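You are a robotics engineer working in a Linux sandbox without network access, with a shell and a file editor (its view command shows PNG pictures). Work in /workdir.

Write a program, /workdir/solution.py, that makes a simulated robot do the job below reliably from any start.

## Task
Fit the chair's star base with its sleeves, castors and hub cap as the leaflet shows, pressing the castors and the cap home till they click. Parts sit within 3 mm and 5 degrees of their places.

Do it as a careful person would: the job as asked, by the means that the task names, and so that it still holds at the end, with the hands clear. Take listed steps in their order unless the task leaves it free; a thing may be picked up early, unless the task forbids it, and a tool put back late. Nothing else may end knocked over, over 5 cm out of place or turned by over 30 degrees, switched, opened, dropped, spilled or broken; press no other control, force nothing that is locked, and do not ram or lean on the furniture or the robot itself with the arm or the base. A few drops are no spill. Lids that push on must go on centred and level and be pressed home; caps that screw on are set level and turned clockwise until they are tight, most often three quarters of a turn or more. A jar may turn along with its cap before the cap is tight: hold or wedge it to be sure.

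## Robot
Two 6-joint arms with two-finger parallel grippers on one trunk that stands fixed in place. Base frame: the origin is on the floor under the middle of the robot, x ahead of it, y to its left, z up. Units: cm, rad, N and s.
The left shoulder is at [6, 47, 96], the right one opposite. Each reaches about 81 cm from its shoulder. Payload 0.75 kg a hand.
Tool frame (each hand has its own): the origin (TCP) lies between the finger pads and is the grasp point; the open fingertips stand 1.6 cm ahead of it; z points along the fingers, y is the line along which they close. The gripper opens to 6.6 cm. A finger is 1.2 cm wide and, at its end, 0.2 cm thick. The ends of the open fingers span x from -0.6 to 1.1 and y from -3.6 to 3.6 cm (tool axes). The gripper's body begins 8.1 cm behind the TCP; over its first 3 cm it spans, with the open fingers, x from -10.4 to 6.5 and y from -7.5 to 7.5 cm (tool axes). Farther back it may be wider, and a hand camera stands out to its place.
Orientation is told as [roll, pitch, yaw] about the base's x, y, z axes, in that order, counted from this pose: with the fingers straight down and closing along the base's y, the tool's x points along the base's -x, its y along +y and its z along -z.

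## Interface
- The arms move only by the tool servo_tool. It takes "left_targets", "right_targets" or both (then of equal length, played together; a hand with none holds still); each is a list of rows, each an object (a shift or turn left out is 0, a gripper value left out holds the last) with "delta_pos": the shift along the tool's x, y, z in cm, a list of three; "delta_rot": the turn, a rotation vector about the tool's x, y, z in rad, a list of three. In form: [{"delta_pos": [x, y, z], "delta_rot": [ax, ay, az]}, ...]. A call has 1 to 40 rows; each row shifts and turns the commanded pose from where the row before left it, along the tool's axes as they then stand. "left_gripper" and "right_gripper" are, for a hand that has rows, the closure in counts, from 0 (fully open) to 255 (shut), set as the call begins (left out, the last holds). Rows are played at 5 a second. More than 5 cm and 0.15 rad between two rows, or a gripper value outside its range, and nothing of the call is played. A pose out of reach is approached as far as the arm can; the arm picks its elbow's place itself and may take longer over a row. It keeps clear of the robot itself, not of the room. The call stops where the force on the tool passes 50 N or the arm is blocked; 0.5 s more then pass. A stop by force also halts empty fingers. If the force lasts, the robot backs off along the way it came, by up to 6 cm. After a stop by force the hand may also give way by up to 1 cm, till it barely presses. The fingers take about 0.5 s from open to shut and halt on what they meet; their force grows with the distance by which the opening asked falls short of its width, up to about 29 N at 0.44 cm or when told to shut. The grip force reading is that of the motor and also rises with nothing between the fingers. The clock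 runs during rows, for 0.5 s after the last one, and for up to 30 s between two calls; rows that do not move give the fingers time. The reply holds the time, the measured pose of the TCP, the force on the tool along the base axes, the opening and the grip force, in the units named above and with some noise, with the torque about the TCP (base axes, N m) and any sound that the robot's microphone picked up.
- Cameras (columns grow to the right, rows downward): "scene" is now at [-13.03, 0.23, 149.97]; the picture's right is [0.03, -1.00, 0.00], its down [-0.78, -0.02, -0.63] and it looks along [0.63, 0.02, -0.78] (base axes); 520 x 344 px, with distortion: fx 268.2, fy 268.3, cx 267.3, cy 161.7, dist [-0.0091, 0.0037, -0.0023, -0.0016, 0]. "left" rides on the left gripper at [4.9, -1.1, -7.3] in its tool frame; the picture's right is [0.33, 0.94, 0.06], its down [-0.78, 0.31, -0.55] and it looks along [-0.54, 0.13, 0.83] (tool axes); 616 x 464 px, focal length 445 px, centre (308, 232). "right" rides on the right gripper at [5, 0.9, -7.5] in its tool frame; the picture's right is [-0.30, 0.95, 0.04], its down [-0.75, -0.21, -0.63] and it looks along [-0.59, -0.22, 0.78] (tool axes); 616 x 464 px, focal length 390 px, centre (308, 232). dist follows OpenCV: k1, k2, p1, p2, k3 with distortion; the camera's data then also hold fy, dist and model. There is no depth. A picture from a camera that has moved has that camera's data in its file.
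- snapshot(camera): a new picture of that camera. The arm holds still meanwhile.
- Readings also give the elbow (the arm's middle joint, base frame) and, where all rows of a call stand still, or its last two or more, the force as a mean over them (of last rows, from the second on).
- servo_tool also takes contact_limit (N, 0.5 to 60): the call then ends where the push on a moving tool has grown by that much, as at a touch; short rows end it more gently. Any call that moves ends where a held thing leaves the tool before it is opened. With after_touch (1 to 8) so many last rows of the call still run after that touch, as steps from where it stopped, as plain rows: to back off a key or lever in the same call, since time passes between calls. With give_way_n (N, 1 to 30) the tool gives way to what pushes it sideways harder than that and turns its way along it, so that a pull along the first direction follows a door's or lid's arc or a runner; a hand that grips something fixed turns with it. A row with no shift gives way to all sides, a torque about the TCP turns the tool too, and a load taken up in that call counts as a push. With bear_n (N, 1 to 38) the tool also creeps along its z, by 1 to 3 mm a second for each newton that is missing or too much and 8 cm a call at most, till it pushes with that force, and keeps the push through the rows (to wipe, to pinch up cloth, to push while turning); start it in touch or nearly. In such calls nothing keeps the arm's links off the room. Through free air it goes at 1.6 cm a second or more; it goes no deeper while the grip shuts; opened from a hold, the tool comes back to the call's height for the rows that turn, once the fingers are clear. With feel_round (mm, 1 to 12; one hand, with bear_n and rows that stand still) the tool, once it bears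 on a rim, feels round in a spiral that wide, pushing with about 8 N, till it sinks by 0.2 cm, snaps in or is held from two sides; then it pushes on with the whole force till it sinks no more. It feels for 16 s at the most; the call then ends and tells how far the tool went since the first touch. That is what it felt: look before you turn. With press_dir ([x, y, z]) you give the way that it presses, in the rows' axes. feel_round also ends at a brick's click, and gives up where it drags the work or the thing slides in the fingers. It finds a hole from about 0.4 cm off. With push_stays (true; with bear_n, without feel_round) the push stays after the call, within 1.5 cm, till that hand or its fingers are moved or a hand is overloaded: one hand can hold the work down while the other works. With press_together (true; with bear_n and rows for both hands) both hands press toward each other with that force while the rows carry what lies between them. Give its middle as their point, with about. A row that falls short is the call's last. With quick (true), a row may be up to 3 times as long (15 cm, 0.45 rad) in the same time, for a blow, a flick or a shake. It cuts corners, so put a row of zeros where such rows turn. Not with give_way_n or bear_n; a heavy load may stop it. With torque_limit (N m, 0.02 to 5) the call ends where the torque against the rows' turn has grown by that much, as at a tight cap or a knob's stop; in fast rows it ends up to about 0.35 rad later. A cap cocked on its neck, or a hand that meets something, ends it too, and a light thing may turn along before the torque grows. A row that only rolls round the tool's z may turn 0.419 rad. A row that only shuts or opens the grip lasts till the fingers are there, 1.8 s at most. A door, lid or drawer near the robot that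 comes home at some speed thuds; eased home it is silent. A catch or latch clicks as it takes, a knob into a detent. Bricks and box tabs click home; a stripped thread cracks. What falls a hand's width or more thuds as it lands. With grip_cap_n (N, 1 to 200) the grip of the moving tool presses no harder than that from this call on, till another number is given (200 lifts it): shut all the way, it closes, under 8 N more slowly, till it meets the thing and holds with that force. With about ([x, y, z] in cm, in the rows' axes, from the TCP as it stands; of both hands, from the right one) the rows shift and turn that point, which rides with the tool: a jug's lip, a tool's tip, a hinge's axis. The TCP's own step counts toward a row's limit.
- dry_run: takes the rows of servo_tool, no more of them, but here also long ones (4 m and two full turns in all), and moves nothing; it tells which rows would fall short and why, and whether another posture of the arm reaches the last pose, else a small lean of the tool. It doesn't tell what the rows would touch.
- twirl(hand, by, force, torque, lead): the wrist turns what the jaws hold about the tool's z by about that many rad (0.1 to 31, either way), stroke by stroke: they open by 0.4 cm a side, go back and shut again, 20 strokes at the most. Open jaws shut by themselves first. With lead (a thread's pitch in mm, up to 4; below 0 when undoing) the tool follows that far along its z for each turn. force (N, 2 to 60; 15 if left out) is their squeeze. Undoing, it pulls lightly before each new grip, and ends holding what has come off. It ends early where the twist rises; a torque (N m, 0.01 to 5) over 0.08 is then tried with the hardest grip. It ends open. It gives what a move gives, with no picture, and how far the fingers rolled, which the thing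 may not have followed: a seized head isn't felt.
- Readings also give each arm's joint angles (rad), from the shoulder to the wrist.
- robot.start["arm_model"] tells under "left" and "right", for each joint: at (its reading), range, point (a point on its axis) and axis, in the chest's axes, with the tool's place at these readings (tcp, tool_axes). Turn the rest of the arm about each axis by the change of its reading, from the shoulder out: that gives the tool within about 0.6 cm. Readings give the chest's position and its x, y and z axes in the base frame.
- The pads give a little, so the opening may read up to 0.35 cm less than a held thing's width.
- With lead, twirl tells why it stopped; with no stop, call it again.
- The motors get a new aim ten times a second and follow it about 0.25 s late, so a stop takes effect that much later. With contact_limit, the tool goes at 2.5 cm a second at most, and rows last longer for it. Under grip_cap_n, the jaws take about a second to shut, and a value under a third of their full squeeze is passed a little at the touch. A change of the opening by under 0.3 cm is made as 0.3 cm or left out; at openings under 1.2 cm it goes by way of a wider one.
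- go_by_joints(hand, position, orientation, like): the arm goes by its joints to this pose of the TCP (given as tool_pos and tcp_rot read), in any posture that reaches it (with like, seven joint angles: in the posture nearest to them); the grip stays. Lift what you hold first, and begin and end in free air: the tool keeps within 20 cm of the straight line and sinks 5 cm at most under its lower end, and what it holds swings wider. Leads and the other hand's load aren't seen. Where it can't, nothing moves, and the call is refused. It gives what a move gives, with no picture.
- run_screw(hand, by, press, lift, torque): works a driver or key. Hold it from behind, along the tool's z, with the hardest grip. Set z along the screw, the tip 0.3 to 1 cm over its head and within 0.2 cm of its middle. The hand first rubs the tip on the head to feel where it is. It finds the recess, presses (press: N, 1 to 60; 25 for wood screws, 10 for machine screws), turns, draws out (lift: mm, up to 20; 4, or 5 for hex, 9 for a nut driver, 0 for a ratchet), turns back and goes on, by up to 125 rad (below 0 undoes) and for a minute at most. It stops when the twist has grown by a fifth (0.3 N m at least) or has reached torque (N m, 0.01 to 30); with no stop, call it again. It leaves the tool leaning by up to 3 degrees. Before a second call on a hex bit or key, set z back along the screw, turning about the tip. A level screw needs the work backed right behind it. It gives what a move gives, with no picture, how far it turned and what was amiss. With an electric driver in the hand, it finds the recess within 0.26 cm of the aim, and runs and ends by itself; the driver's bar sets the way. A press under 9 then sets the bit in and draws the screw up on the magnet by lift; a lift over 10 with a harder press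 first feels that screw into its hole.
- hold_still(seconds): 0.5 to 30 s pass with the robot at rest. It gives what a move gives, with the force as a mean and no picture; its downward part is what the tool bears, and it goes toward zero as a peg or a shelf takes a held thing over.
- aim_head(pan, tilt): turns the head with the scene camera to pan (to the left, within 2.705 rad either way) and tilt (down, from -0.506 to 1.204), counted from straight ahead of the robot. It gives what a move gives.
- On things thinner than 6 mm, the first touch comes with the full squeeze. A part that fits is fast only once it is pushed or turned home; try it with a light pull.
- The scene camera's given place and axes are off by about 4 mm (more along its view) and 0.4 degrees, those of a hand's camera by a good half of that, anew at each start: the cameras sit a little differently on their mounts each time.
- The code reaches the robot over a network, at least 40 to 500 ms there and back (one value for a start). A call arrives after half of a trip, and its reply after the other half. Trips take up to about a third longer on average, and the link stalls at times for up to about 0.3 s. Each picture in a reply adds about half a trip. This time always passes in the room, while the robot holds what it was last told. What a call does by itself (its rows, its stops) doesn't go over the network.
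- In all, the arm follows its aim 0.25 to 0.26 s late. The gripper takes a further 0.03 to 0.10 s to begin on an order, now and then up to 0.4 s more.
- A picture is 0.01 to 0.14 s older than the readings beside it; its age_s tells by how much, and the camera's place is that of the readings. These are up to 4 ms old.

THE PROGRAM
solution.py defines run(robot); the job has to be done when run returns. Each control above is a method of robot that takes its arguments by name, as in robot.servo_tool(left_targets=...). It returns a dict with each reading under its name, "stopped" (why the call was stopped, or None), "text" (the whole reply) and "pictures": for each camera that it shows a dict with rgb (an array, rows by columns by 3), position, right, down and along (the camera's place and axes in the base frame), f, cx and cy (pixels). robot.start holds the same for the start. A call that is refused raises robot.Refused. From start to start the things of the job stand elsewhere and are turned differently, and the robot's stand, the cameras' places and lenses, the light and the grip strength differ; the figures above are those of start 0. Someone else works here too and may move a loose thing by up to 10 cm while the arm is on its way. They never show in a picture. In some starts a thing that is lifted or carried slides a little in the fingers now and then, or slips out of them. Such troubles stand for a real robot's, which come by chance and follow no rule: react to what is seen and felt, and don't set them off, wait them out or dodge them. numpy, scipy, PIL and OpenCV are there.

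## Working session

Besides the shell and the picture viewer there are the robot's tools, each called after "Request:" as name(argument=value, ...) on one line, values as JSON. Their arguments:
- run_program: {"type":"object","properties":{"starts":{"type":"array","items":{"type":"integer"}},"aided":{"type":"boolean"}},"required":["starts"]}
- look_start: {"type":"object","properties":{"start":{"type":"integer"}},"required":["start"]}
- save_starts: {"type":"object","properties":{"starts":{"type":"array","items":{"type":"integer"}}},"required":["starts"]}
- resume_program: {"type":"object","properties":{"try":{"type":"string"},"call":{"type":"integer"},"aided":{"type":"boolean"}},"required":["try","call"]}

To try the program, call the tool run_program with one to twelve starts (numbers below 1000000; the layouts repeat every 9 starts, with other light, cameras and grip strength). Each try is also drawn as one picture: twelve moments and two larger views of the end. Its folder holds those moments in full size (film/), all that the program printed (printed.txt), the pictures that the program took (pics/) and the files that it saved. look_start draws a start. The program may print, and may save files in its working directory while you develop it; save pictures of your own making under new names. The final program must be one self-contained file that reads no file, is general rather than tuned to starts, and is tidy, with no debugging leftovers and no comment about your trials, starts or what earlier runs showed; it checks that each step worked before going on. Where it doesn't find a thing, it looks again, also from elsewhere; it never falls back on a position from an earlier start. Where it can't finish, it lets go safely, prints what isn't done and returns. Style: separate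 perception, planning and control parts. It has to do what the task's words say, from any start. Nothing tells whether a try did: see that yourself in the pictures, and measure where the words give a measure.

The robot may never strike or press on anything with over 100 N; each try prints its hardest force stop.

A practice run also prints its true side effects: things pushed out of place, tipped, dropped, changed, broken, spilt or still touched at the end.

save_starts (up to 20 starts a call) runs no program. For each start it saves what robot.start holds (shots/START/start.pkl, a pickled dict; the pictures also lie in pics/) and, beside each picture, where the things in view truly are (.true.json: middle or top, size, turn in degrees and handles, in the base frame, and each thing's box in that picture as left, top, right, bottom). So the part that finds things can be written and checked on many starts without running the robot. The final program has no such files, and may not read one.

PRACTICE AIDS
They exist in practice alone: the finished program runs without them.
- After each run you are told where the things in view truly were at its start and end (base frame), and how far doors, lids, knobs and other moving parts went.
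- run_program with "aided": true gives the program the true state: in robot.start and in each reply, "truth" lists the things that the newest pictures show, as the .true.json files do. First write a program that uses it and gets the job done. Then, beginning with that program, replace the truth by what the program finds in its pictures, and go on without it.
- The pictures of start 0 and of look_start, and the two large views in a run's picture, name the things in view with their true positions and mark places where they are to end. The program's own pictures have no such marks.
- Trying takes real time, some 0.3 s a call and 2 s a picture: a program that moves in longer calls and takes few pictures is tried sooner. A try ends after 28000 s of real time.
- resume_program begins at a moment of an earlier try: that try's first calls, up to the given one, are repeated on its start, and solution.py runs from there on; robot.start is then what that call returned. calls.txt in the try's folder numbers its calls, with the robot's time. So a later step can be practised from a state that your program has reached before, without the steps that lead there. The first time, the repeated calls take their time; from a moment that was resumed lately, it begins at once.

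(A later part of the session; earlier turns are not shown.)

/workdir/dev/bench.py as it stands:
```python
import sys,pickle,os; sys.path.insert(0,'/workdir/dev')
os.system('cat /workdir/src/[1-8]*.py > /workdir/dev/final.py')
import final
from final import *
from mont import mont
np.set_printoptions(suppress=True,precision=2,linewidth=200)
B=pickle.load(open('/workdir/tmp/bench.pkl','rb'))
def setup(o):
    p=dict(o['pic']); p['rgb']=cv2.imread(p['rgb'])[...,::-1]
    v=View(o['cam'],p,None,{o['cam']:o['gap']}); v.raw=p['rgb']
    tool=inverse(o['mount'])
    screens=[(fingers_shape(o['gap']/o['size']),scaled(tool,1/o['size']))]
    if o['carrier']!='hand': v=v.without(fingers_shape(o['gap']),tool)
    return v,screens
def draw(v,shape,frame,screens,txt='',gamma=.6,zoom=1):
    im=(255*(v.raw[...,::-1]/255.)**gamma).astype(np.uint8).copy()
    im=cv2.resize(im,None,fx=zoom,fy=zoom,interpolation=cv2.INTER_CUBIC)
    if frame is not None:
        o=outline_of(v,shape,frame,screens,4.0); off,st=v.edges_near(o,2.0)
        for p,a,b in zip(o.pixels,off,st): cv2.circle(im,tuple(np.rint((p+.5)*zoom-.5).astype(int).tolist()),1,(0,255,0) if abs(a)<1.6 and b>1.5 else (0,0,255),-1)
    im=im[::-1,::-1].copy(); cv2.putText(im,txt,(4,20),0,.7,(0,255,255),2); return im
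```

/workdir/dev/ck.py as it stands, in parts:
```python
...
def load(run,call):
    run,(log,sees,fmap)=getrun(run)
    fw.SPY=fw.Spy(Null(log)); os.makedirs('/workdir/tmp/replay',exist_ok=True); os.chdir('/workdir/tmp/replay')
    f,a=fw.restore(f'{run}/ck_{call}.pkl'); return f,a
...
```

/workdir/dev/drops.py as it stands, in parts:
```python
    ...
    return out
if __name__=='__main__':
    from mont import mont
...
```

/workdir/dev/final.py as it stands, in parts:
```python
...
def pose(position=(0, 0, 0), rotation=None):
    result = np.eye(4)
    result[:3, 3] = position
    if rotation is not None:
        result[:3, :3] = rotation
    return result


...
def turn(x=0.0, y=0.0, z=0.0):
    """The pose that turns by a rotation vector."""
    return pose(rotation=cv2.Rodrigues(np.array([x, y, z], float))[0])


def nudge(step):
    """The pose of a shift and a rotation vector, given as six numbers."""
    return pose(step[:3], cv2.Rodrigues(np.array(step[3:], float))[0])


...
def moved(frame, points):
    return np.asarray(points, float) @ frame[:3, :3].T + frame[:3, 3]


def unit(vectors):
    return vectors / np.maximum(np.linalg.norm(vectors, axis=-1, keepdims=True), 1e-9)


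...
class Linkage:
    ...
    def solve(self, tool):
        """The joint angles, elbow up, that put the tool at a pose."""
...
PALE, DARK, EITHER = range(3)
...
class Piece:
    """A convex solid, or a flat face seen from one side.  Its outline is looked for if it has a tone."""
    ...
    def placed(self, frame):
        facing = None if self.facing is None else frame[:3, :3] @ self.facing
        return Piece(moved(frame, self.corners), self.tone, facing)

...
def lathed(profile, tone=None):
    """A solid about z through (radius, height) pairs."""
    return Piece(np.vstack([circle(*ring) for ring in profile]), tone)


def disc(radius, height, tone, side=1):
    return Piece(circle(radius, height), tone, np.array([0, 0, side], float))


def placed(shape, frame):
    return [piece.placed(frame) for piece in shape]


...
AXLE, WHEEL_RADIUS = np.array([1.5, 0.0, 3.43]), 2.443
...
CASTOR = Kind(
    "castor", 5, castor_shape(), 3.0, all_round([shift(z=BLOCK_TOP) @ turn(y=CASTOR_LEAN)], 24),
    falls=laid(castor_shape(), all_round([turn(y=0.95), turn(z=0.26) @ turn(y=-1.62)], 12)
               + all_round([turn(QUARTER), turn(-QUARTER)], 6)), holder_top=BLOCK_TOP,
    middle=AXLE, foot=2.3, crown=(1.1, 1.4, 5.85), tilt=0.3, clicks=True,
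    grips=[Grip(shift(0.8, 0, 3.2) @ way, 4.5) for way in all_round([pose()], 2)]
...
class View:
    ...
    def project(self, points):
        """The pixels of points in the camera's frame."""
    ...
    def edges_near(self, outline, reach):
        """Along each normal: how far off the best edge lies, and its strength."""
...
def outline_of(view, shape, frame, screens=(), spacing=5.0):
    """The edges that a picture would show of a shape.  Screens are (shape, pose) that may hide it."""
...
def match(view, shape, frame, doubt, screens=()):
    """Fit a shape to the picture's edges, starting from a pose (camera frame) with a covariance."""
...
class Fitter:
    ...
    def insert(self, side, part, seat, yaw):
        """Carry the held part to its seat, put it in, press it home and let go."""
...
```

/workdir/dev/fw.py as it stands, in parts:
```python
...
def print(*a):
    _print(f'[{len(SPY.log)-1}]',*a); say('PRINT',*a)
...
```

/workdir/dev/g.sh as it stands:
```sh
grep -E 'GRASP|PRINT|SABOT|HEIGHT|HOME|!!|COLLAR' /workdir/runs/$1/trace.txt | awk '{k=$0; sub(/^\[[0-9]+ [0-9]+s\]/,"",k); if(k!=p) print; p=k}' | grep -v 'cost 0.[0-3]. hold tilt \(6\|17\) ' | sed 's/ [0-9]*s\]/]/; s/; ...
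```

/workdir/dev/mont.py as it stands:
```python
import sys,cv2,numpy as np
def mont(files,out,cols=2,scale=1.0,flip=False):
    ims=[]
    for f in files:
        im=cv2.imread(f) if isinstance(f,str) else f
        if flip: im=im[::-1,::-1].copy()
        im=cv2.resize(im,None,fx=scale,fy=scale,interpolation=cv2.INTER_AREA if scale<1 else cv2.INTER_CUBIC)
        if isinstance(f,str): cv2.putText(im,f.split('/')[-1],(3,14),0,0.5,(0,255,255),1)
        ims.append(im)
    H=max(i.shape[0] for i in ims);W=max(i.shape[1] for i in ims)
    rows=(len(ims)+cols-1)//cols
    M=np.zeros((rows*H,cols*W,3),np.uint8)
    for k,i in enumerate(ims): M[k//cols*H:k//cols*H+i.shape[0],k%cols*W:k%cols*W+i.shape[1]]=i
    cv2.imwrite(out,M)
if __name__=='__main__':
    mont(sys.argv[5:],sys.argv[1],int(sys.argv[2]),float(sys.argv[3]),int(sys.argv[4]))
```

View /workdir/tmp/m1.png

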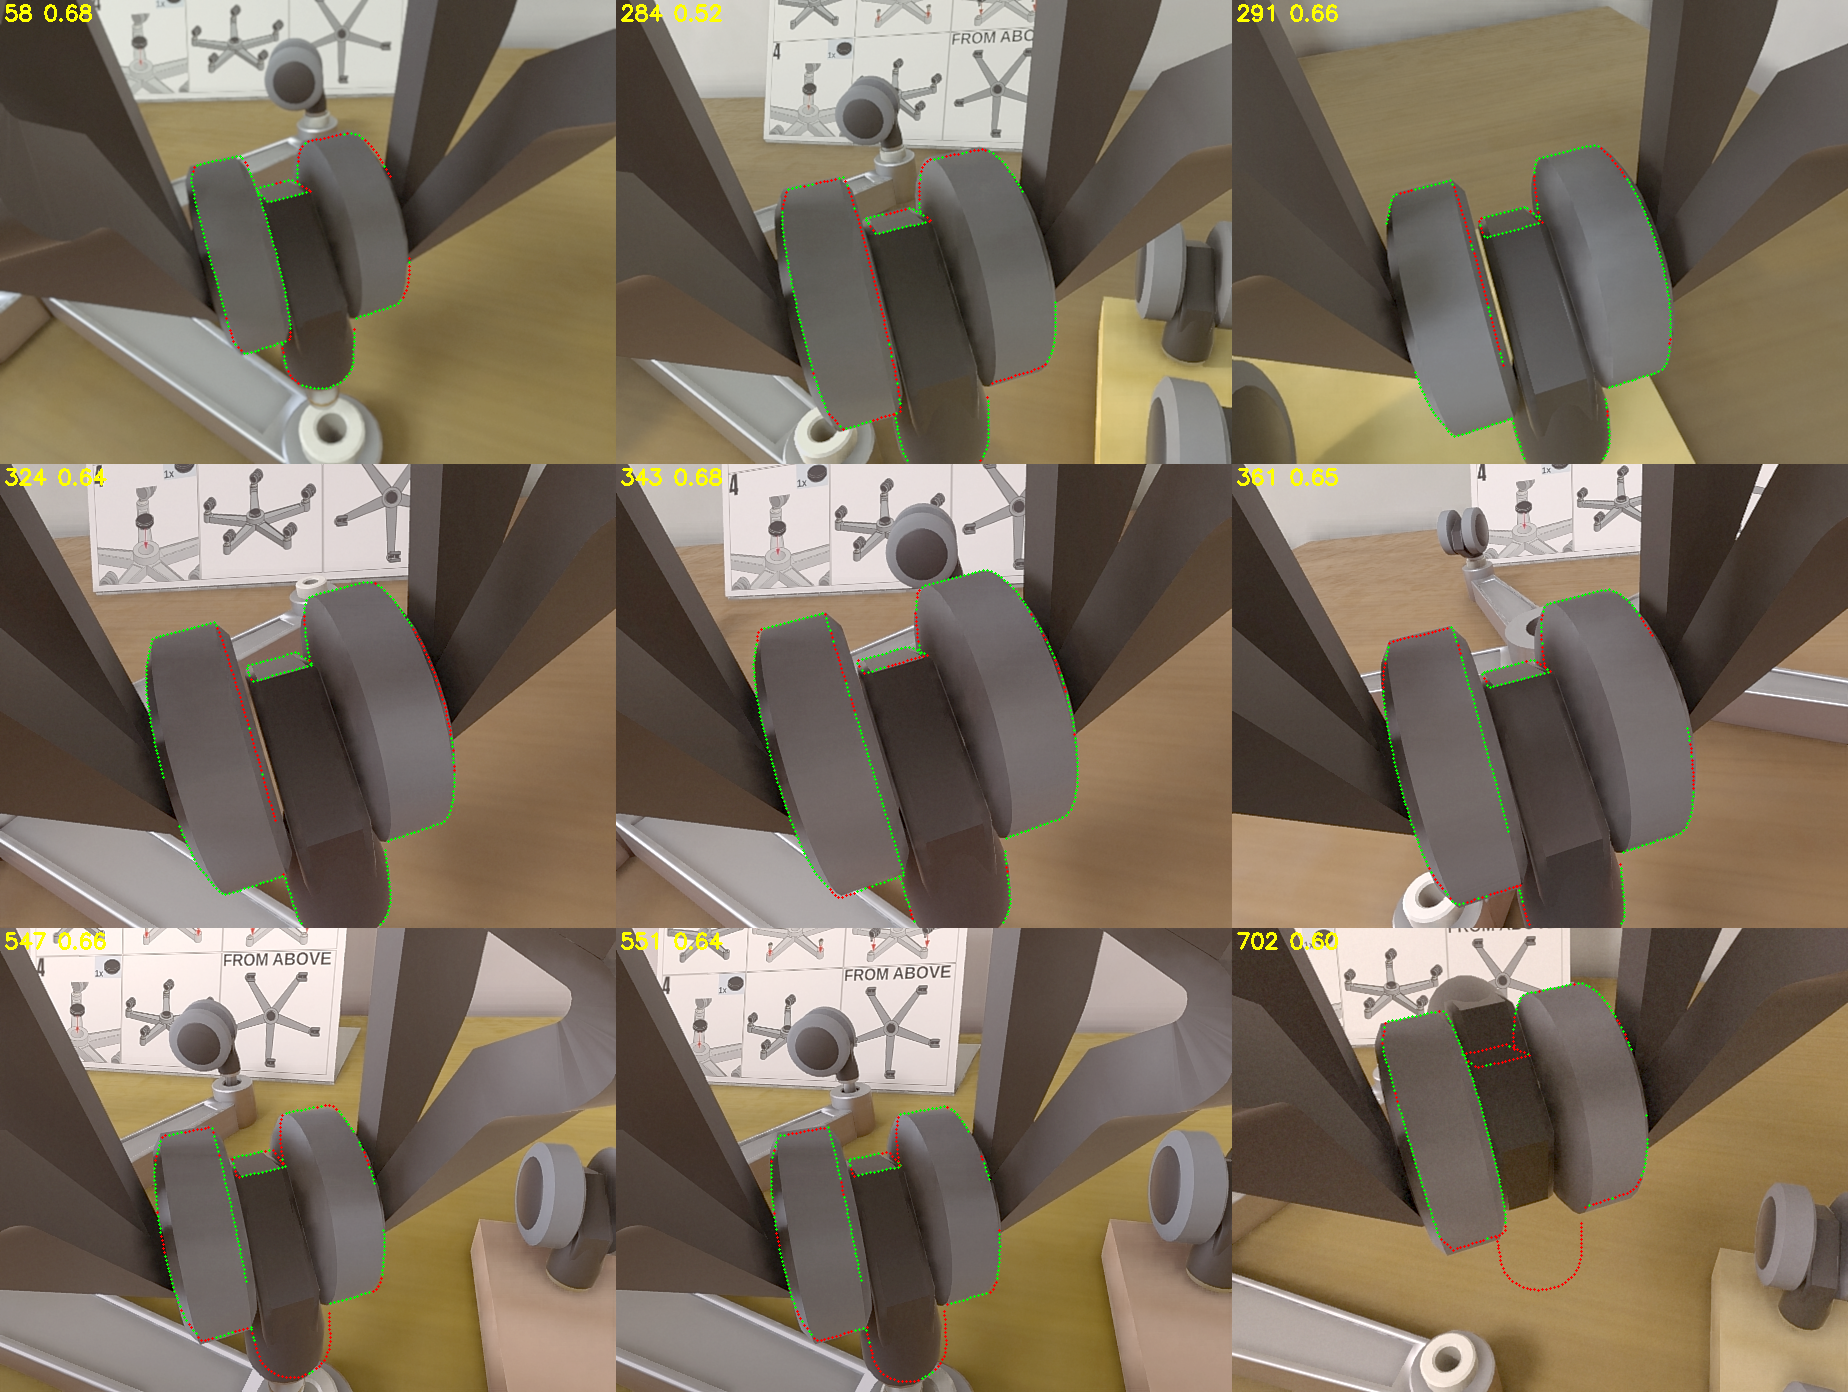

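```bash
cd /workdir && cat > tmp/b2.py <<'E'
import sys; sys.path.insert(0,'/workdir/dev')
from bench import *
ims=[]
for i in map(int,sys.argv[1:]):
    o=B[i]; v,s=setup(o); im=draw(v,CASTOR.shape,None,s,'',gamma=1,zoom=2)
    ol=outline_of(v,CASTOR.shape,o['frame']@nudge(o['step'])); c=(v.size-1-(ol.pixels.min(0)+ol.pixels.max(0))/2)*2
    im=cv2.getRectSubPix(im,(760,760),tuple(map(float,c))).astype(np.float32); hi=np.percentile(im[250:500,250:500],97)*1.3
    ims.append(np.clip(255*(im/hi)**.8,0,255).astype(np.uint8))
mont(ims,'/workdir/tmp/m1.png',2,1.0)
E
python3 tmp/b2.py 291 324 547 702
```

```text
(no output)
```

View /workdir/tmp/m1.png

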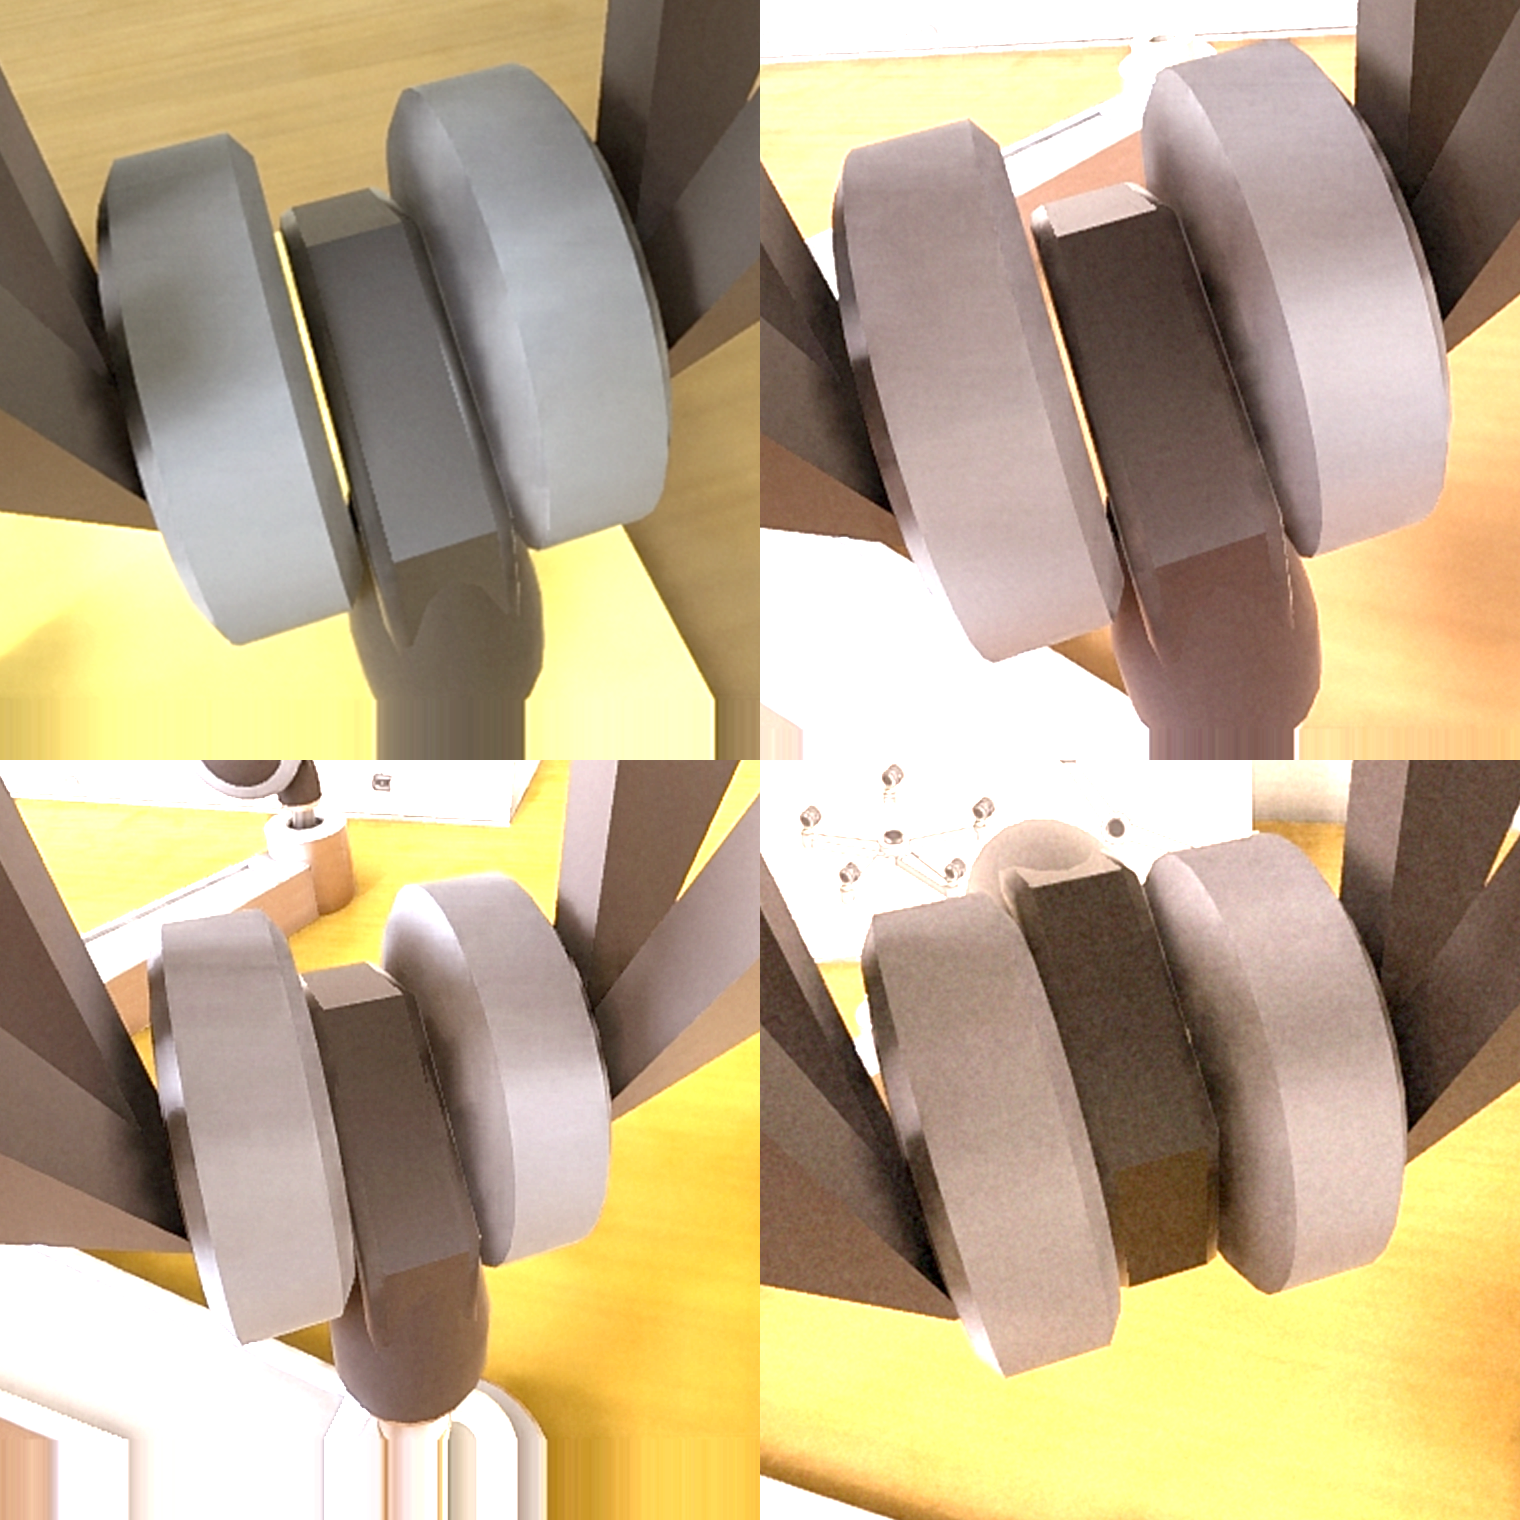

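```bash
cd /workdir && cat > tmp/b3.py <<'E'
import sys; sys.path.insert(0,'/workdir/dev')
from bench import *
ims=[]
for i in (547,551):
    o=B[i]; v,s=setup(o); im=draw(v,CASTOR.shape,None,s,'',gamma=1,zoom=4)
    ims.append(im[200:1000,500:1300])
mont(ims,'/workdir/tmp/m1.png',2,1.0)
E
python3 tmp/b3.py; cat runs/023_start0/printed.txt | tail -20; ls runs/023_start0 | grep -v ck_ ; bash dev/g.sh 023_start0 | head -70
```

```text
[85] sleeve of leg 5: the part slipped out of the fingers; trying again
[169] sleeve of leg 1: the part slipped out of the fingers; trying again
[251] sleeve of leg 2: the part slipped out of the fingers; trying again
[335] sleeve of leg 3: the part slipped out of the fingers; trying again
[460] FAILED sleeve of leg 4 no loose sleeve can be found
[474] castor of leg 5: the part slipped out of the fingers; trying again
[483] castor of leg 5: the part is not where it was; trying again
[542] castor of leg 4: the part slipped out of the fingers; trying again
[606] castor of leg 3: the part slipped out of the fingers; trying again
[647] castor of leg 3: the part does not enter its seat; trying again
[703] castor of leg 2: the part slipped out of the fingers; trying again
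[703] FAILED castor of leg 2 the right hand cannot get at a castor
[703] FAILED castor of leg 1 the right hand cannot get at a castor
[720] hub cap: the part slipped out of the fingers; trying again
[774] Not done: sleeve of leg 4, castor of leg 1, castor of leg 2
calls.txt
film
film.png
log.pkl
moves.npy
pics
printed.txt
solution.py
trace.txt
[54] !! servo_tool heard: thud, thud
[54] SABOTAGE sleeve of leg 5
[85] PRINT sleeve of leg 5: the part slipped out of the fingers
[104] HEIGHT 1.20 sleeve of leg 5 tip [0.06 0.01]
[109] HOME sleeve of leg 5 [ 0.01 -0.01 0. ] lean 0.9
[138] SABOTAGE sleeve of leg 1
[169] PRINT sleeve of leg 1: the part slipped out of the fingers
[169] GRASP sleeve [53.87 55.74 75.36] up [-0. -0.98 0.18] cost 1.51 tilt 52 lean -28 facing -90 width 2.3 seat yaw -83
[171] GRASP sleeve [53.87 55.83 75.39] up [-0. -0.98 0.2 ] cost 1.36 tilt 52 lean -27 facing -90 width 2.3 seat yaw -83
[186] HEIGHT 1.29 sleeve of leg 1 tip [ 0.03 -0.3 ]
[191] HOME sleeve of leg 1 [-0.02 0. -0.04] lean 1.9
[220] SABOTAGE sleeve of leg 2
[251] PRINT sleeve of leg 2: the part slipped out of the fingers
[251] GRASP sleeve [52.52 40.81 75.45] up [0.21 0.96 0.2 ] cost 1.04 tilt 37 lean -41 facing 78 width 2.3 seat yaw -83
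[253] GRASP sleeve [52.56 40.73 75.49] up [0.22 0.95 0.22] cost 1.20 tilt 46 lean -32 facing 77 width 2.3 seat yaw -83
[270] HEIGHT 1.14 sleeve of leg 2 tip [-0.03 0.24]
[275] HOME sleeve of leg 2 [-0.03 0.01 -0.03] lean 1.9
[304] SABOTAGE sleeve of leg 3
[335] PRINT sleeve of leg 3: the part slipped out of the fingers
[335] GRASP sleeve [72.47 40.11 75.4 ] up [ 0.98 -0.05 0.18] cost 2.01 tilt 109 lean 29 facing -3 width 2.3 STOPOVER [37.16 19.05 75.45] up [ 0.83 -0.48 -0.28]
[337] GRASP sleeve [72.44 40.1 75.41] up [ 0.98 -0.05 0.19] cost 1.99 tilt 109 lean 30 facing -3 width 2.3 STOPOVER [37.16 19.05 75.45] up [ 0.83 -0.48 -0.28]
[349] GRASP sleeve [37.5 18.86 75.34] up [ 0.85 -0.49 0.18] cost 1.12 tilt 49 lean -31 facing -30 width 2.3 seat yaw -82
[351] GRASP sleeve [36.56 19.47 75.04] up [ 0.87 -0.47 0.14] cost 1.77 tilt 52 lean -30 facing -29 width 2.3 seat yaw -82
[367] HEIGHT 1.04 sleeve of leg 3 tip [-0.16 0.31]
[372] HOME sleeve of leg 3 [ 0.08 -0.03 0.07] lean 1.0
[460] PRINT FAILED sleeve of leg 4 no loose sleeve can be found
[471] SABOTAGE castor of leg 5
[474] COLLAR turned by 54 up [ 1. -0.05 -0.07]
[474] PRINT castor of leg 5: the part slipped out of the fingers
[474] GRASP castor [ 45.2 -37.3 79.08] up [ 1. -0.05 -0.06] cost 1.40 tilt 69 lean -25 facing -3 width 4.5 STOPOVER [43.47 -8.37 75.75] up [-0.7 0.41 0.58]
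[476] COLLAR turned by 177 up [-0.99 0.02 0.12]
[476] GRASP castor [ 45.07 -37.31 79.15] up [-0.99 0.02 0.12] cost 1.82 tilt 91 lean -8 facing -1 width 4.5 STOPOVER [43.47 -8.37 75.24] up [-0.97 -0.26 -0.05]
[483] COLLAR turned by 52 up [ 1. -0.01 -0.04]
[483] PRINT castor of leg 5: the part is not where it was
[483] GRASP castor [ 44.97 -37.17 79.36] up [ 1. -0.01 -0.01] cost 1.27 tilt 63 lean -28 facing -0 width 4.5 STOPOVER [43.47 -8.37 75.75] up [-0.7 0.41 0.58]
[485] COLLAR turned by 48 up [ 0.69 -0.01 0.73]
[485] GRASP castor [ 44.94 -37.14 79.39] up [ 0.69 -0.01 0.73] cost 0.08 tilt 20 lean -23 facing -0 width 4.5 seat yaw 33
[504] HEIGHT 1.08 castor of leg 5 tip [-0.06 -0.06]
[505] !! servo_tool heard: snap
[510] HOME castor of leg 5 [-0.04 -0.02 0.03] lean 0.3
[539] SABOTAGE castor of leg 4
[542] PRINT castor of leg 4: the part slipped out of the fingers
[542] GRASP castor [ 52.35 -26.6 79.37] up [0.7 0.36 0.62] cost 0.37 tilt 37 lean -15 facing 27 width 4.5 seat yaw 33
[544] GRASP castor [ 52.21 -26.62 79.48] up [0.7 0.36 0.62] cost 0.37 tilt 37 lean -14 facing 27 width 4.5 seat yaw 33
[563] HEIGHT 1.22 castor of leg 4 tip [-0. -0.1]
[565] !! servo_tool heard: snap
[570] HOME castor of leg 4 [-0.06 0.04 0.03] lean 0.6
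[599] SABOTAGE castor of leg 3
[606] COLLAR turned by 180 up [-0.58 -0.81 -0.04]
[606] PRINT castor of leg 3: the part slipped out of the fingers
[608] COLLAR turned by 180 up [0.13 0.01 0.99]
[623] HEIGHT 2.02 castor of leg 3 tip [0.16 0.13]
[632] HEIGHT 2.06 castor of leg 3 tip [0.33 0.14]
[640] HEIGHT 2.07 castor of leg 3 tip [0.26 0.19]
[647] PRINT castor of leg 3: the part does not enter its seat
[664] HEIGHT 1.17 castor of leg 3 tip [ 0.02 -0.07]
[665] !! servo_tool heard: snap
[670] HOME castor of leg 3 [0.02 0.04 0.03] lean 0.5
[688] GRASP castor [ 67.09 -24.48 80.37] up [0.08 0.01 1. ] cost 0.35 tilt 32 lean 27 facing 2 width 4.5 seat yaw 33
[690] GRASP castor [ 67.07 -24.51 80.38] up [0.08 0. 1. ] cost 0.32 tilt 32 lean 27 facing 3 width 4.5 seat yaw 33
[700] SABOTAGE castor of leg 2
[703] PRINT castor of leg 2: the part slipped out of the fingers
[703] GRASP castor [ 80.91 -23.78 76.37] up [-0.92 0.4 -0. ] cost inf tilt 6 lean 0 facing -42 width 4.5 seat yaw -27
[703] GRASP castor [ 95.67 -32.5 76.64] up [-0.58 -0.81 -0.01] cost inf tilt 6 lean 84 facing 54 width 4.5 seat yaw -27
[703] GRASP castor [ 80.91 -23.78 76.37] up [-0.92 0.4 -0. ] cost inf tilt 6 lean 0 facing -42 width 4.5 seat yaw -27
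[703] PRINT FAILED castor of leg 2 the right hand cannot get at a castor
[703] GRASP castor [ 80.91 -23.78 76.37] up [-0.92 0.4 -0. ] cost inf tilt 6 lean 0 facing -42 width 4.5 seat yaw 0
[703] GRASP castor [ 95.67 -32.5 76.64] up [-0.58 -0.81 -0.01] cost inf tilt 6 lean 84 facing 54 width 4.5 seat yaw 0
[703] GRASP castor [ 80.91 -23.78 76.37] up [-0.92 0.4 -0. ] cost inf tilt 6 lean 0 facing -42 width 4.5 seat yaw 0
[703] PRINT FAILED castor of leg 1 the right hand cannot get at a castor
```

View /workdir/tmp/m1.png

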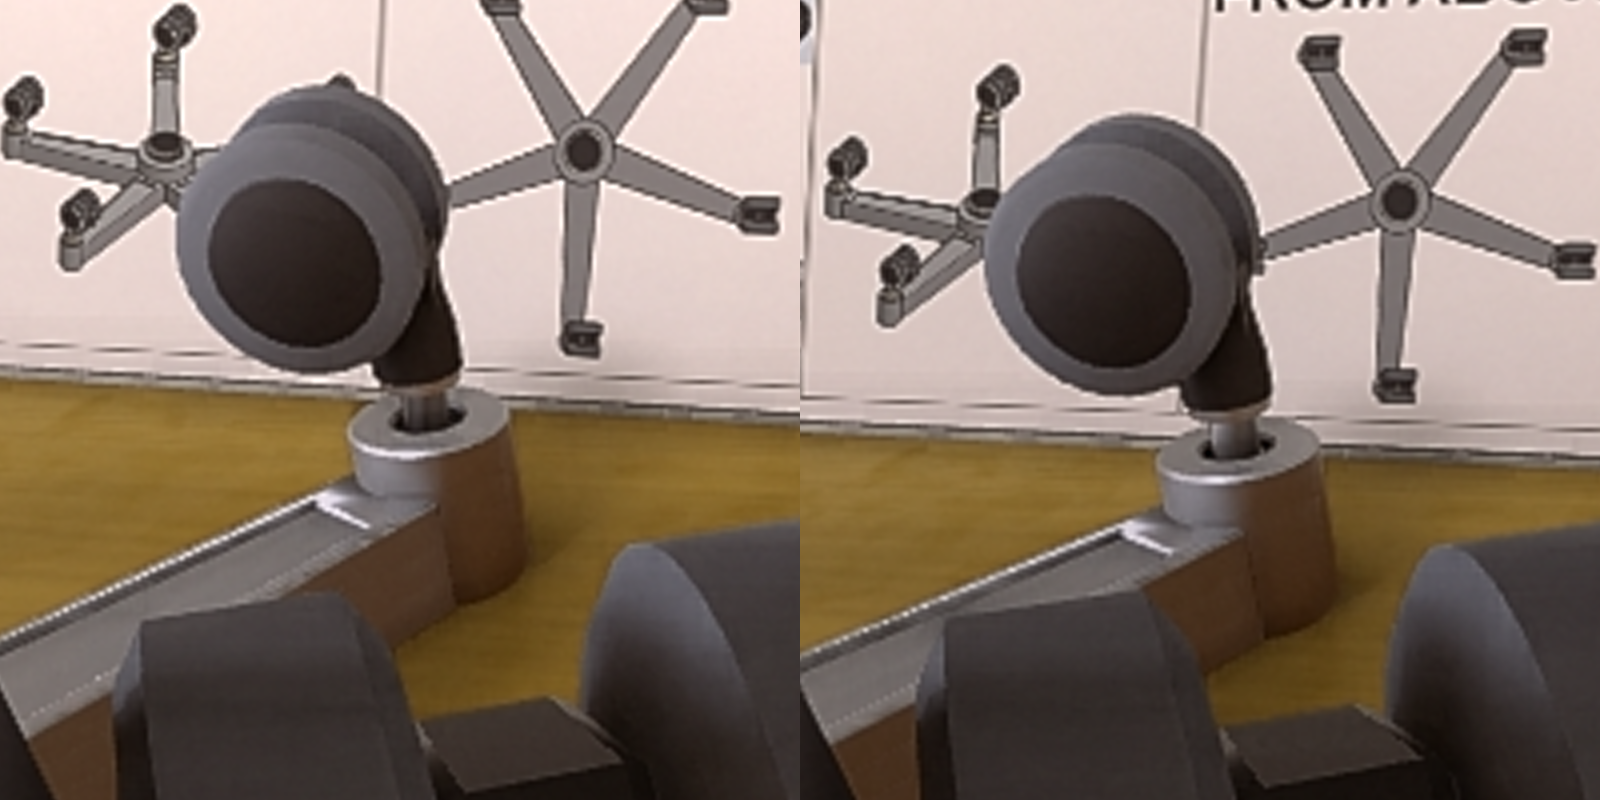

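```bash
cd /workdir && cat > dev/fitc.py <<'E'
import sys; sys.path.insert(0,'/workdir/dev')
from bench import *
P0=dict(yi=0.74,ti=0.917,to=2.02,yo=2.197,rc=2.112,rci=2.112,rh=1.746,yh=2.215,hw=0.52,x0=1.476,z0=4.82,x1=3.36,z1=4.12,x5=-0.9,z5=3.15,cr=1.0,cb=0.137,ax=1.5)
PRI=dict.fromkeys(P0,0.2); PRI['ax']=float(os.environ.get('AX',0.1)); PRI['cb']=0.1
def shape(p,back=True):
    rim,face=EITHER,DARK; R=WHEEL_RADIUS
    wheel=[lathed([(p['rci'],p['yi']),(R,p['ti']),(R,p['to']),(p['rc'],p['yo'])],rim),disc(p['rh'],p['yh'],face)]
    prof=[(p['x5'],p['z5']),(p['x0'],p['z0']),(p['x1'],p['z1']),(3.4,2.2),(1.5,1.0),(-0.9,1.0)]
    h=[(x,y,z) for x,z in prof for y in (-p['hw'],p['hw'])]
    body=[Piece(h),Piece(h[2:6],rim,np.array([.35,0,.94])),lathed([(p['cr'],p['cb']),(p['cr'],2.2)],DARK),lathed([(1.05,1.8),(1.05,2.3)]),lathed([(0.35,-2.3),(0.55,-2.05),(0.55,0.2)])]
    if back: body.append(Piece(h[:4],rim,np.array([-.57,0,.82])))
    return body+[q for s in (1,-1) for q in placed(wheel,pose([p['ax'],0,AXLE[2]])@turn(s*np.pi/2))]
def targets(v,sh,frame,screens,reach):
    out=[]
    for k,pc in enumerate(sh):
        if pc.tone is None: continue
        one=[copy(q) for q in sh]
        for j,q in enumerate(one):
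            if j!=k: q.tone=None
        o=outline_of(v,one,frame,screens,5.0)
        if not len(o.points): continue
        off,st=v.edges_near(o,reach); m=st>1.5
        if m.any(): out.append((k,(o.pixels+off[:,None]*o.normals)[m],np.clip(st[m]-1,0,3)/3))
    return out
def resid(v,sh,frame,T):
    r=[]
    for k,px,w in T:
        h=cv2.convexHull(v.project(moved(frame,sh[k].corners)).astype(np.float32),returnPoints=False)[:,0]; h=v.project(moved(frame,sh[k].corners))[h]
        e=np.roll(h,-1,0)-h; n=unit(e[:,::-1]*[1,-1]); n*=np.sign(((h-h.mean(0))*n).sum(1))[:,None]
        r.append((px@n.T-(h*n).sum(1)).max(1))
    return np.concatenate(r)
if __name__=='__main__':
    rng=np.random.default_rng(1)
    near=[i for i,o in enumerate(B) if o['support']>.62 and o['frame'][2,3]<13 and not 694<=i]; far=[i for i,o in enumerate(B) if o['support']>.8 and o['frame'][2,3]>=13]
    idx=list(rng.choice(near,90,replace=False))+list(rng.choice(far,70,replace=False))
    S=[setup(B[i]) for i in idx]; F=[B[i]['frame']@nudge(B[i]['step']) for i in idx]; p=dict(P0); names=list(p)
    wide=np.diag([.15,.15,.15,.03,.05,.03])**2
    for it,reach in enumerate((5,4,3,3,2.5,2,2)):
        sh=shape(p); shs=[shape({**p,n:p[n]+1e-3}) for n in names]
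        if it in (0,3): F=[f@nudge(match(v,sh,f,wide,s).step) for (v,s),f in zip(S,F)]
        H=np.diag([1/PRI[n]**2 for n in names]); g=-H@np.array([p[n]-P0[n] for n in names]); keep=[]; sq=[]
        for (v,s),f in zip(S,F):
            T=targets(v,sh,f,s,reach); r=resid(v,sh,f,T); w=np.concatenate([t[2] for t in T])/(1+(r*4/reach)**2)
            A=np.array([(resid(v,x,f,T)-r)/1e-3 for x in shs]).T; C=np.array([(resid(v,sh,f@nudge(e),T)-r)/1e-4 for e in 1e-4*np.eye(6)]).T
            CC=np.linalg.inv(C.T@(C*w[:,None])+np.linalg.inv(wide)); AC=A.T@(C*w[:,None]); cr=C.T@(w*r)
            H+=A.T@(A*w[:,None])-AC@CC@AC.T; g+=-(A.T@(w*r))+AC@CC@cr; keep.append((CC,AC,cr)); sq.append(np.median(np.abs(r)))
        d=np.linalg.solve(H,g); p={n:p[n]+x for n,x in zip(names,d)}
        F=[f@nudge(-CC@(cr+AC.T@d)) for f,(CC,AC,cr) in zip(F,keep)]
        print(it,round(np.mean(sq),3),{n:round(float(x),3) for n,x in p.items()},flush=True)
    print(dict(zip(names,np.sqrt(np.diag(np.linalg.inv(H))).round(3).tolist())))
    pickle.dump((p,idx,F),open('/workdir/tmp/fitc.pkl','wb'))
E
time python3 dev/fitc.py
```

```text
0 0.566 {'yi': 0.734, 'ti': 0.923, 'to': 2.017, 'yo': 2.212, 'rc': 2.098, 'rci': 2.131, 'rh': 1.752, 'yh': 2.219, 'hw': 0.526, 'x0': 1.49, 'z0': 4.787, 'x1': 3.385, 'z1': 4.104, 'x5': -0.917, 'z5': 3.097, 'cr': 1.002, 'cb': 0.138, 'ax': 1.499}
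1 0.382 {'yi': 0.73, 'ti': 0.927, 'to': 2.015, 'yo': 2.213, 'rc': 2.107, 'rci': 2.133, 'rh': 1.752, 'yh': 2.217, 'hw': 0.53, 'x0': 1.493, 'z0': 4.773, 'x1': 3.394, 'z1': 4.096, 'x5': -0.917, 'z5': 3.06, 'cr': 1.003, 'cb': 0.135, 'ax': 1.49}
2 0.34 {'yi': 0.729, 'ti': 0.928, 'to': 2.012, 'yo': 2.212, 'rc': 2.116, 'rci': 2.136, 'rh': 1.752, 'yh': 2.214, 'hw': 0.533, 'x0': 1.499, 'z0': 4.765, 'x1': 3.396, 'z1': 4.094, 'x5': -0.905, 'z5': 3.033, 'cr': 1.004, 'cb': 0.134, 'ax': 1.485}
3 0.296 {'yi': 0.73, 'ti': 0.929, 'to': 2.01, 'yo': 2.211, 'rc': 2.123, 'rci': 2.138, 'rh': 1.752, 'yh': 2.211, 'hw': 0.536, 'x0': 1.51, 'z0': 4.754, 'x1': 3.388, 'z1': 4.098, 'x5': -0.885, 'z5': 3.001, 'cr': 1.004, 'cb': 0.133, 'ax': 1.482}
4 0.277 {'yi': 0.73, 'ti': 0.929, 'to': 2.008, 'yo': 2.21, 'rc': 2.129, 'rci': 2.138, 'rh': 1.752, 'yh': 2.209, 'hw': 0.539, 'x0': 1.518, 'z0': 4.747, 'x1': 3.381, 'z1': 4.101, 'x5': -0.867, 'z5': 2.976, 'cr': 1.005, 'cb': 0.133, 'ax': 1.481}
5 0.258 {'yi': 0.73, 'ti': 0.929, 'to': 2.007, 'yo': 2.208, 'rc': 2.133, 'rci': 2.138, 'rh': 1.752, 'yh': 2.207, 'hw': 0.541, 'x0': 1.522, 'z0': 4.745, 'x1': 3.378, 'z1': 4.103, 'x5': -0.851, 'z5': 2.958, 'cr': 1.005, 'cb': 0.135, 'ax': 1.481}
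6 0.247 {'yi': 0.73, 'ti': 0.929, 'to': 2.007, 'yo': 2.208, 'rc': 2.136, 'rci': 2.139, 'rh': 1.752, 'yh': 2.207, 'hw': 0.543, 'x0': 1.526, 'z0': 4.744, 'x1': 3.376, 'z1': 4.104, 'x5': -0.837, 'z5': 2.942, 'cr': 1.006, 'cb': 0.136, 'ax': 1.482}
{'yi': 0.001, 'ti': 0.001, 'to': 0.001, 'yo': 0.001, 'rc': 0.002, 'rci': 0.003, 'rh': 0.002, 'yh': 0.004, 'hw': 0.001, 'x0': 0.01, 'z0': 0.003, 'x1': 0.014, 'z1': 0.007, 'x5': 0.007, 'z5': 0.007, 'cr': 0.001, 'cb': 0.006, 'ax': 0.007}
real	0m45.360s
user	1m11.855s
sys	0m2.909s
```

```bash
cd /workdir && sed -i "s/^P0=.*/P0=dict(yi=0.73,ti=0.929,to=2.007,yo=2.208,rc=2.14,rci=2.14,rh=1.752,yh=2.207,hw=0.543,x0=1.53,z0=4.74,x1=3.376,z1=4.104,x5=-0.78,z5=2.88,cr=1.006,cb=0.136,ax=1.485)/; s/enumerate((5,4,3,3,2.5,2,2))/enumerate((5,4,4,3,3,3,3,2.5,2.5,2,2,2,2,2))/; s/if it in (0,3)/if it in (0,3,7)/" dev/fitc.py && python3 dev/fitc.py | tail -9
cat > tmp/b4.py <<'E'
import sys; sys.path.insert(0,'/workdir/dev')
from fitc import *
p,idx,F=pickle.load(open('/workdir/tmp/fitc.pkl','rb')); sh=shape(p); ims=[]
for i in map(int,sys.argv[1:]):
    o=B[i]; v,s=setup(o); m=match(v,sh,o['frame'],o['doubt']+np.diag([.05,.05,.05,.02,.02,.02])**2,s)
    ims.append(draw(v,sh,o['frame']@nudge(m.step),s,f"{i} {o['support']:.2f} {m.support:.2f}"))
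mont(ims,'/workdir/tmp/m1.png',3,1.0)
E
python3 tmp/b4.py 58 284 291 324 343 361 547 551 348
```

```text
6 0.278 {'yi': 0.722, 'ti': 0.927, 'to': 2.007, 'yo': 2.204, 'rc': 2.143, 'rci': 2.124, 'rh': 1.752, 'yh': 2.209, 'hw': 0.592, 'x0': 1.479, 'z0': 4.762, 'x1': 3.401, 'z1': 4.089, 'x5': -0.632, 'z5': 2.672, 'cr': 1.003, 'cb': 0.133, 'ax': 1.471}
7 0.265 {'yi': 0.725, 'ti': 0.927, 'to': 2.007, 'yo': 2.204, 'rc': 2.144, 'rci': 2.128, 'rh': 1.752, 'yh': 2.208, 'hw': 0.593, 'x0': 1.474, 'z0': 4.768, 'x1': 3.407, 'z1': 4.086, 'x5': -0.623, 'z5': 2.667, 'cr': 1.004, 'cb': 0.135, 'ax': 1.475}
8 0.257 {'yi': 0.725, 'ti': 0.928, 'to': 2.006, 'yo': 2.204, 'rc': 2.143, 'rci': 2.13, 'rh': 1.752, 'yh': 2.208, 'hw': 0.594, 'x0': 1.47, 'z0': 4.773, 'x1': 3.413, 'z1': 4.082, 'x5': -0.616, 'z5': 2.664, 'cr': 1.004, 'cb': 0.138, 'ax': 1.478}
9 0.247 {'yi': 0.727, 'ti': 0.928, 'to': 2.006, 'yo': 2.204, 'rc': 2.144, 'rci': 2.132, 'rh': 1.751, 'yh': 2.207, 'hw': 0.594, 'x0': 1.472, 'z0': 4.776, 'x1': 3.418, 'z1': 4.08, 'x5': -0.609, 'z5': 2.663, 'cr': 1.004, 'cb': 0.141, 'ax': 1.482}
10 0.238 {'yi': 0.728, 'ti': 0.928, 'to': 2.006, 'yo': 2.204, 'rc': 2.144, 'rci': 2.134, 'rh': 1.751, 'yh': 2.207, 'hw': 0.595, 'x0': 1.474, 'z0': 4.779, 'x1': 3.425, 'z1': 4.076, 'x5': -0.603, 'z5': 2.664, 'cr': 1.005, 'cb': 0.144, 'ax': 1.487}
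11 0.234 {'yi': 0.728, 'ti': 0.928, 'to': 2.006, 'yo': 2.204, 'rc': 2.143, 'rci': 2.135, 'rh': 1.751, 'yh': 2.207, 'hw': 0.595, 'x0': 1.475, 'z0': 4.783, 'x1': 3.431, 'z1': 4.073, 'x5': -0.598, 'z5': 2.665, 'cr': 1.005, 'cb': 0.147, 'ax': 1.491}
12 0.233 {'yi': 0.729, 'ti': 0.928, 'to': 2.006, 'yo': 2.205, 'rc': 2.143, 'rci': 2.136, 'rh': 1.751, 'yh': 2.206, 'hw': 0.595, 'x0': 1.475, 'z0': 4.786, 'x1': 3.435, 'z1': 4.071, 'x5': -0.594, 'z5': 2.666, 'cr': 1.005, 'cb': 0.149, 'ax': 1.494}
13 0.23 {'yi': 0.729, 'ti': 0.929, 'to': 2.006, 'yo': 2.205, 'rc': 2.143, 'rci': 2.136, 'rh': 1.751, 'yh': 2.207, 'hw': 0.595, 'x0': 1.474, 'z0': 4.788, 'x1': 3.438, 'z1': 4.069, 'x5': -0.592, 'z5': 2.666, 'cr': 1.005, 'cb': 0.15, 'ax': 1.496}
{'yi': 0.001, 'ti': 0.001, 'to': 0.001, 'yo': 0.001, 'rc': 0.002, 'rci': 0.003, 'rh': 0.002, 'yh': 0.004, 'hw': 0.001, 'x0': 0.01, 'z0': 0.003, 'x1': 0.014, 'z1': 0.008, 'x5': 0.006, 'z5': 0.006, 'cr': 0.001, 'cb': 0.005, 'ax': 0.007}
```

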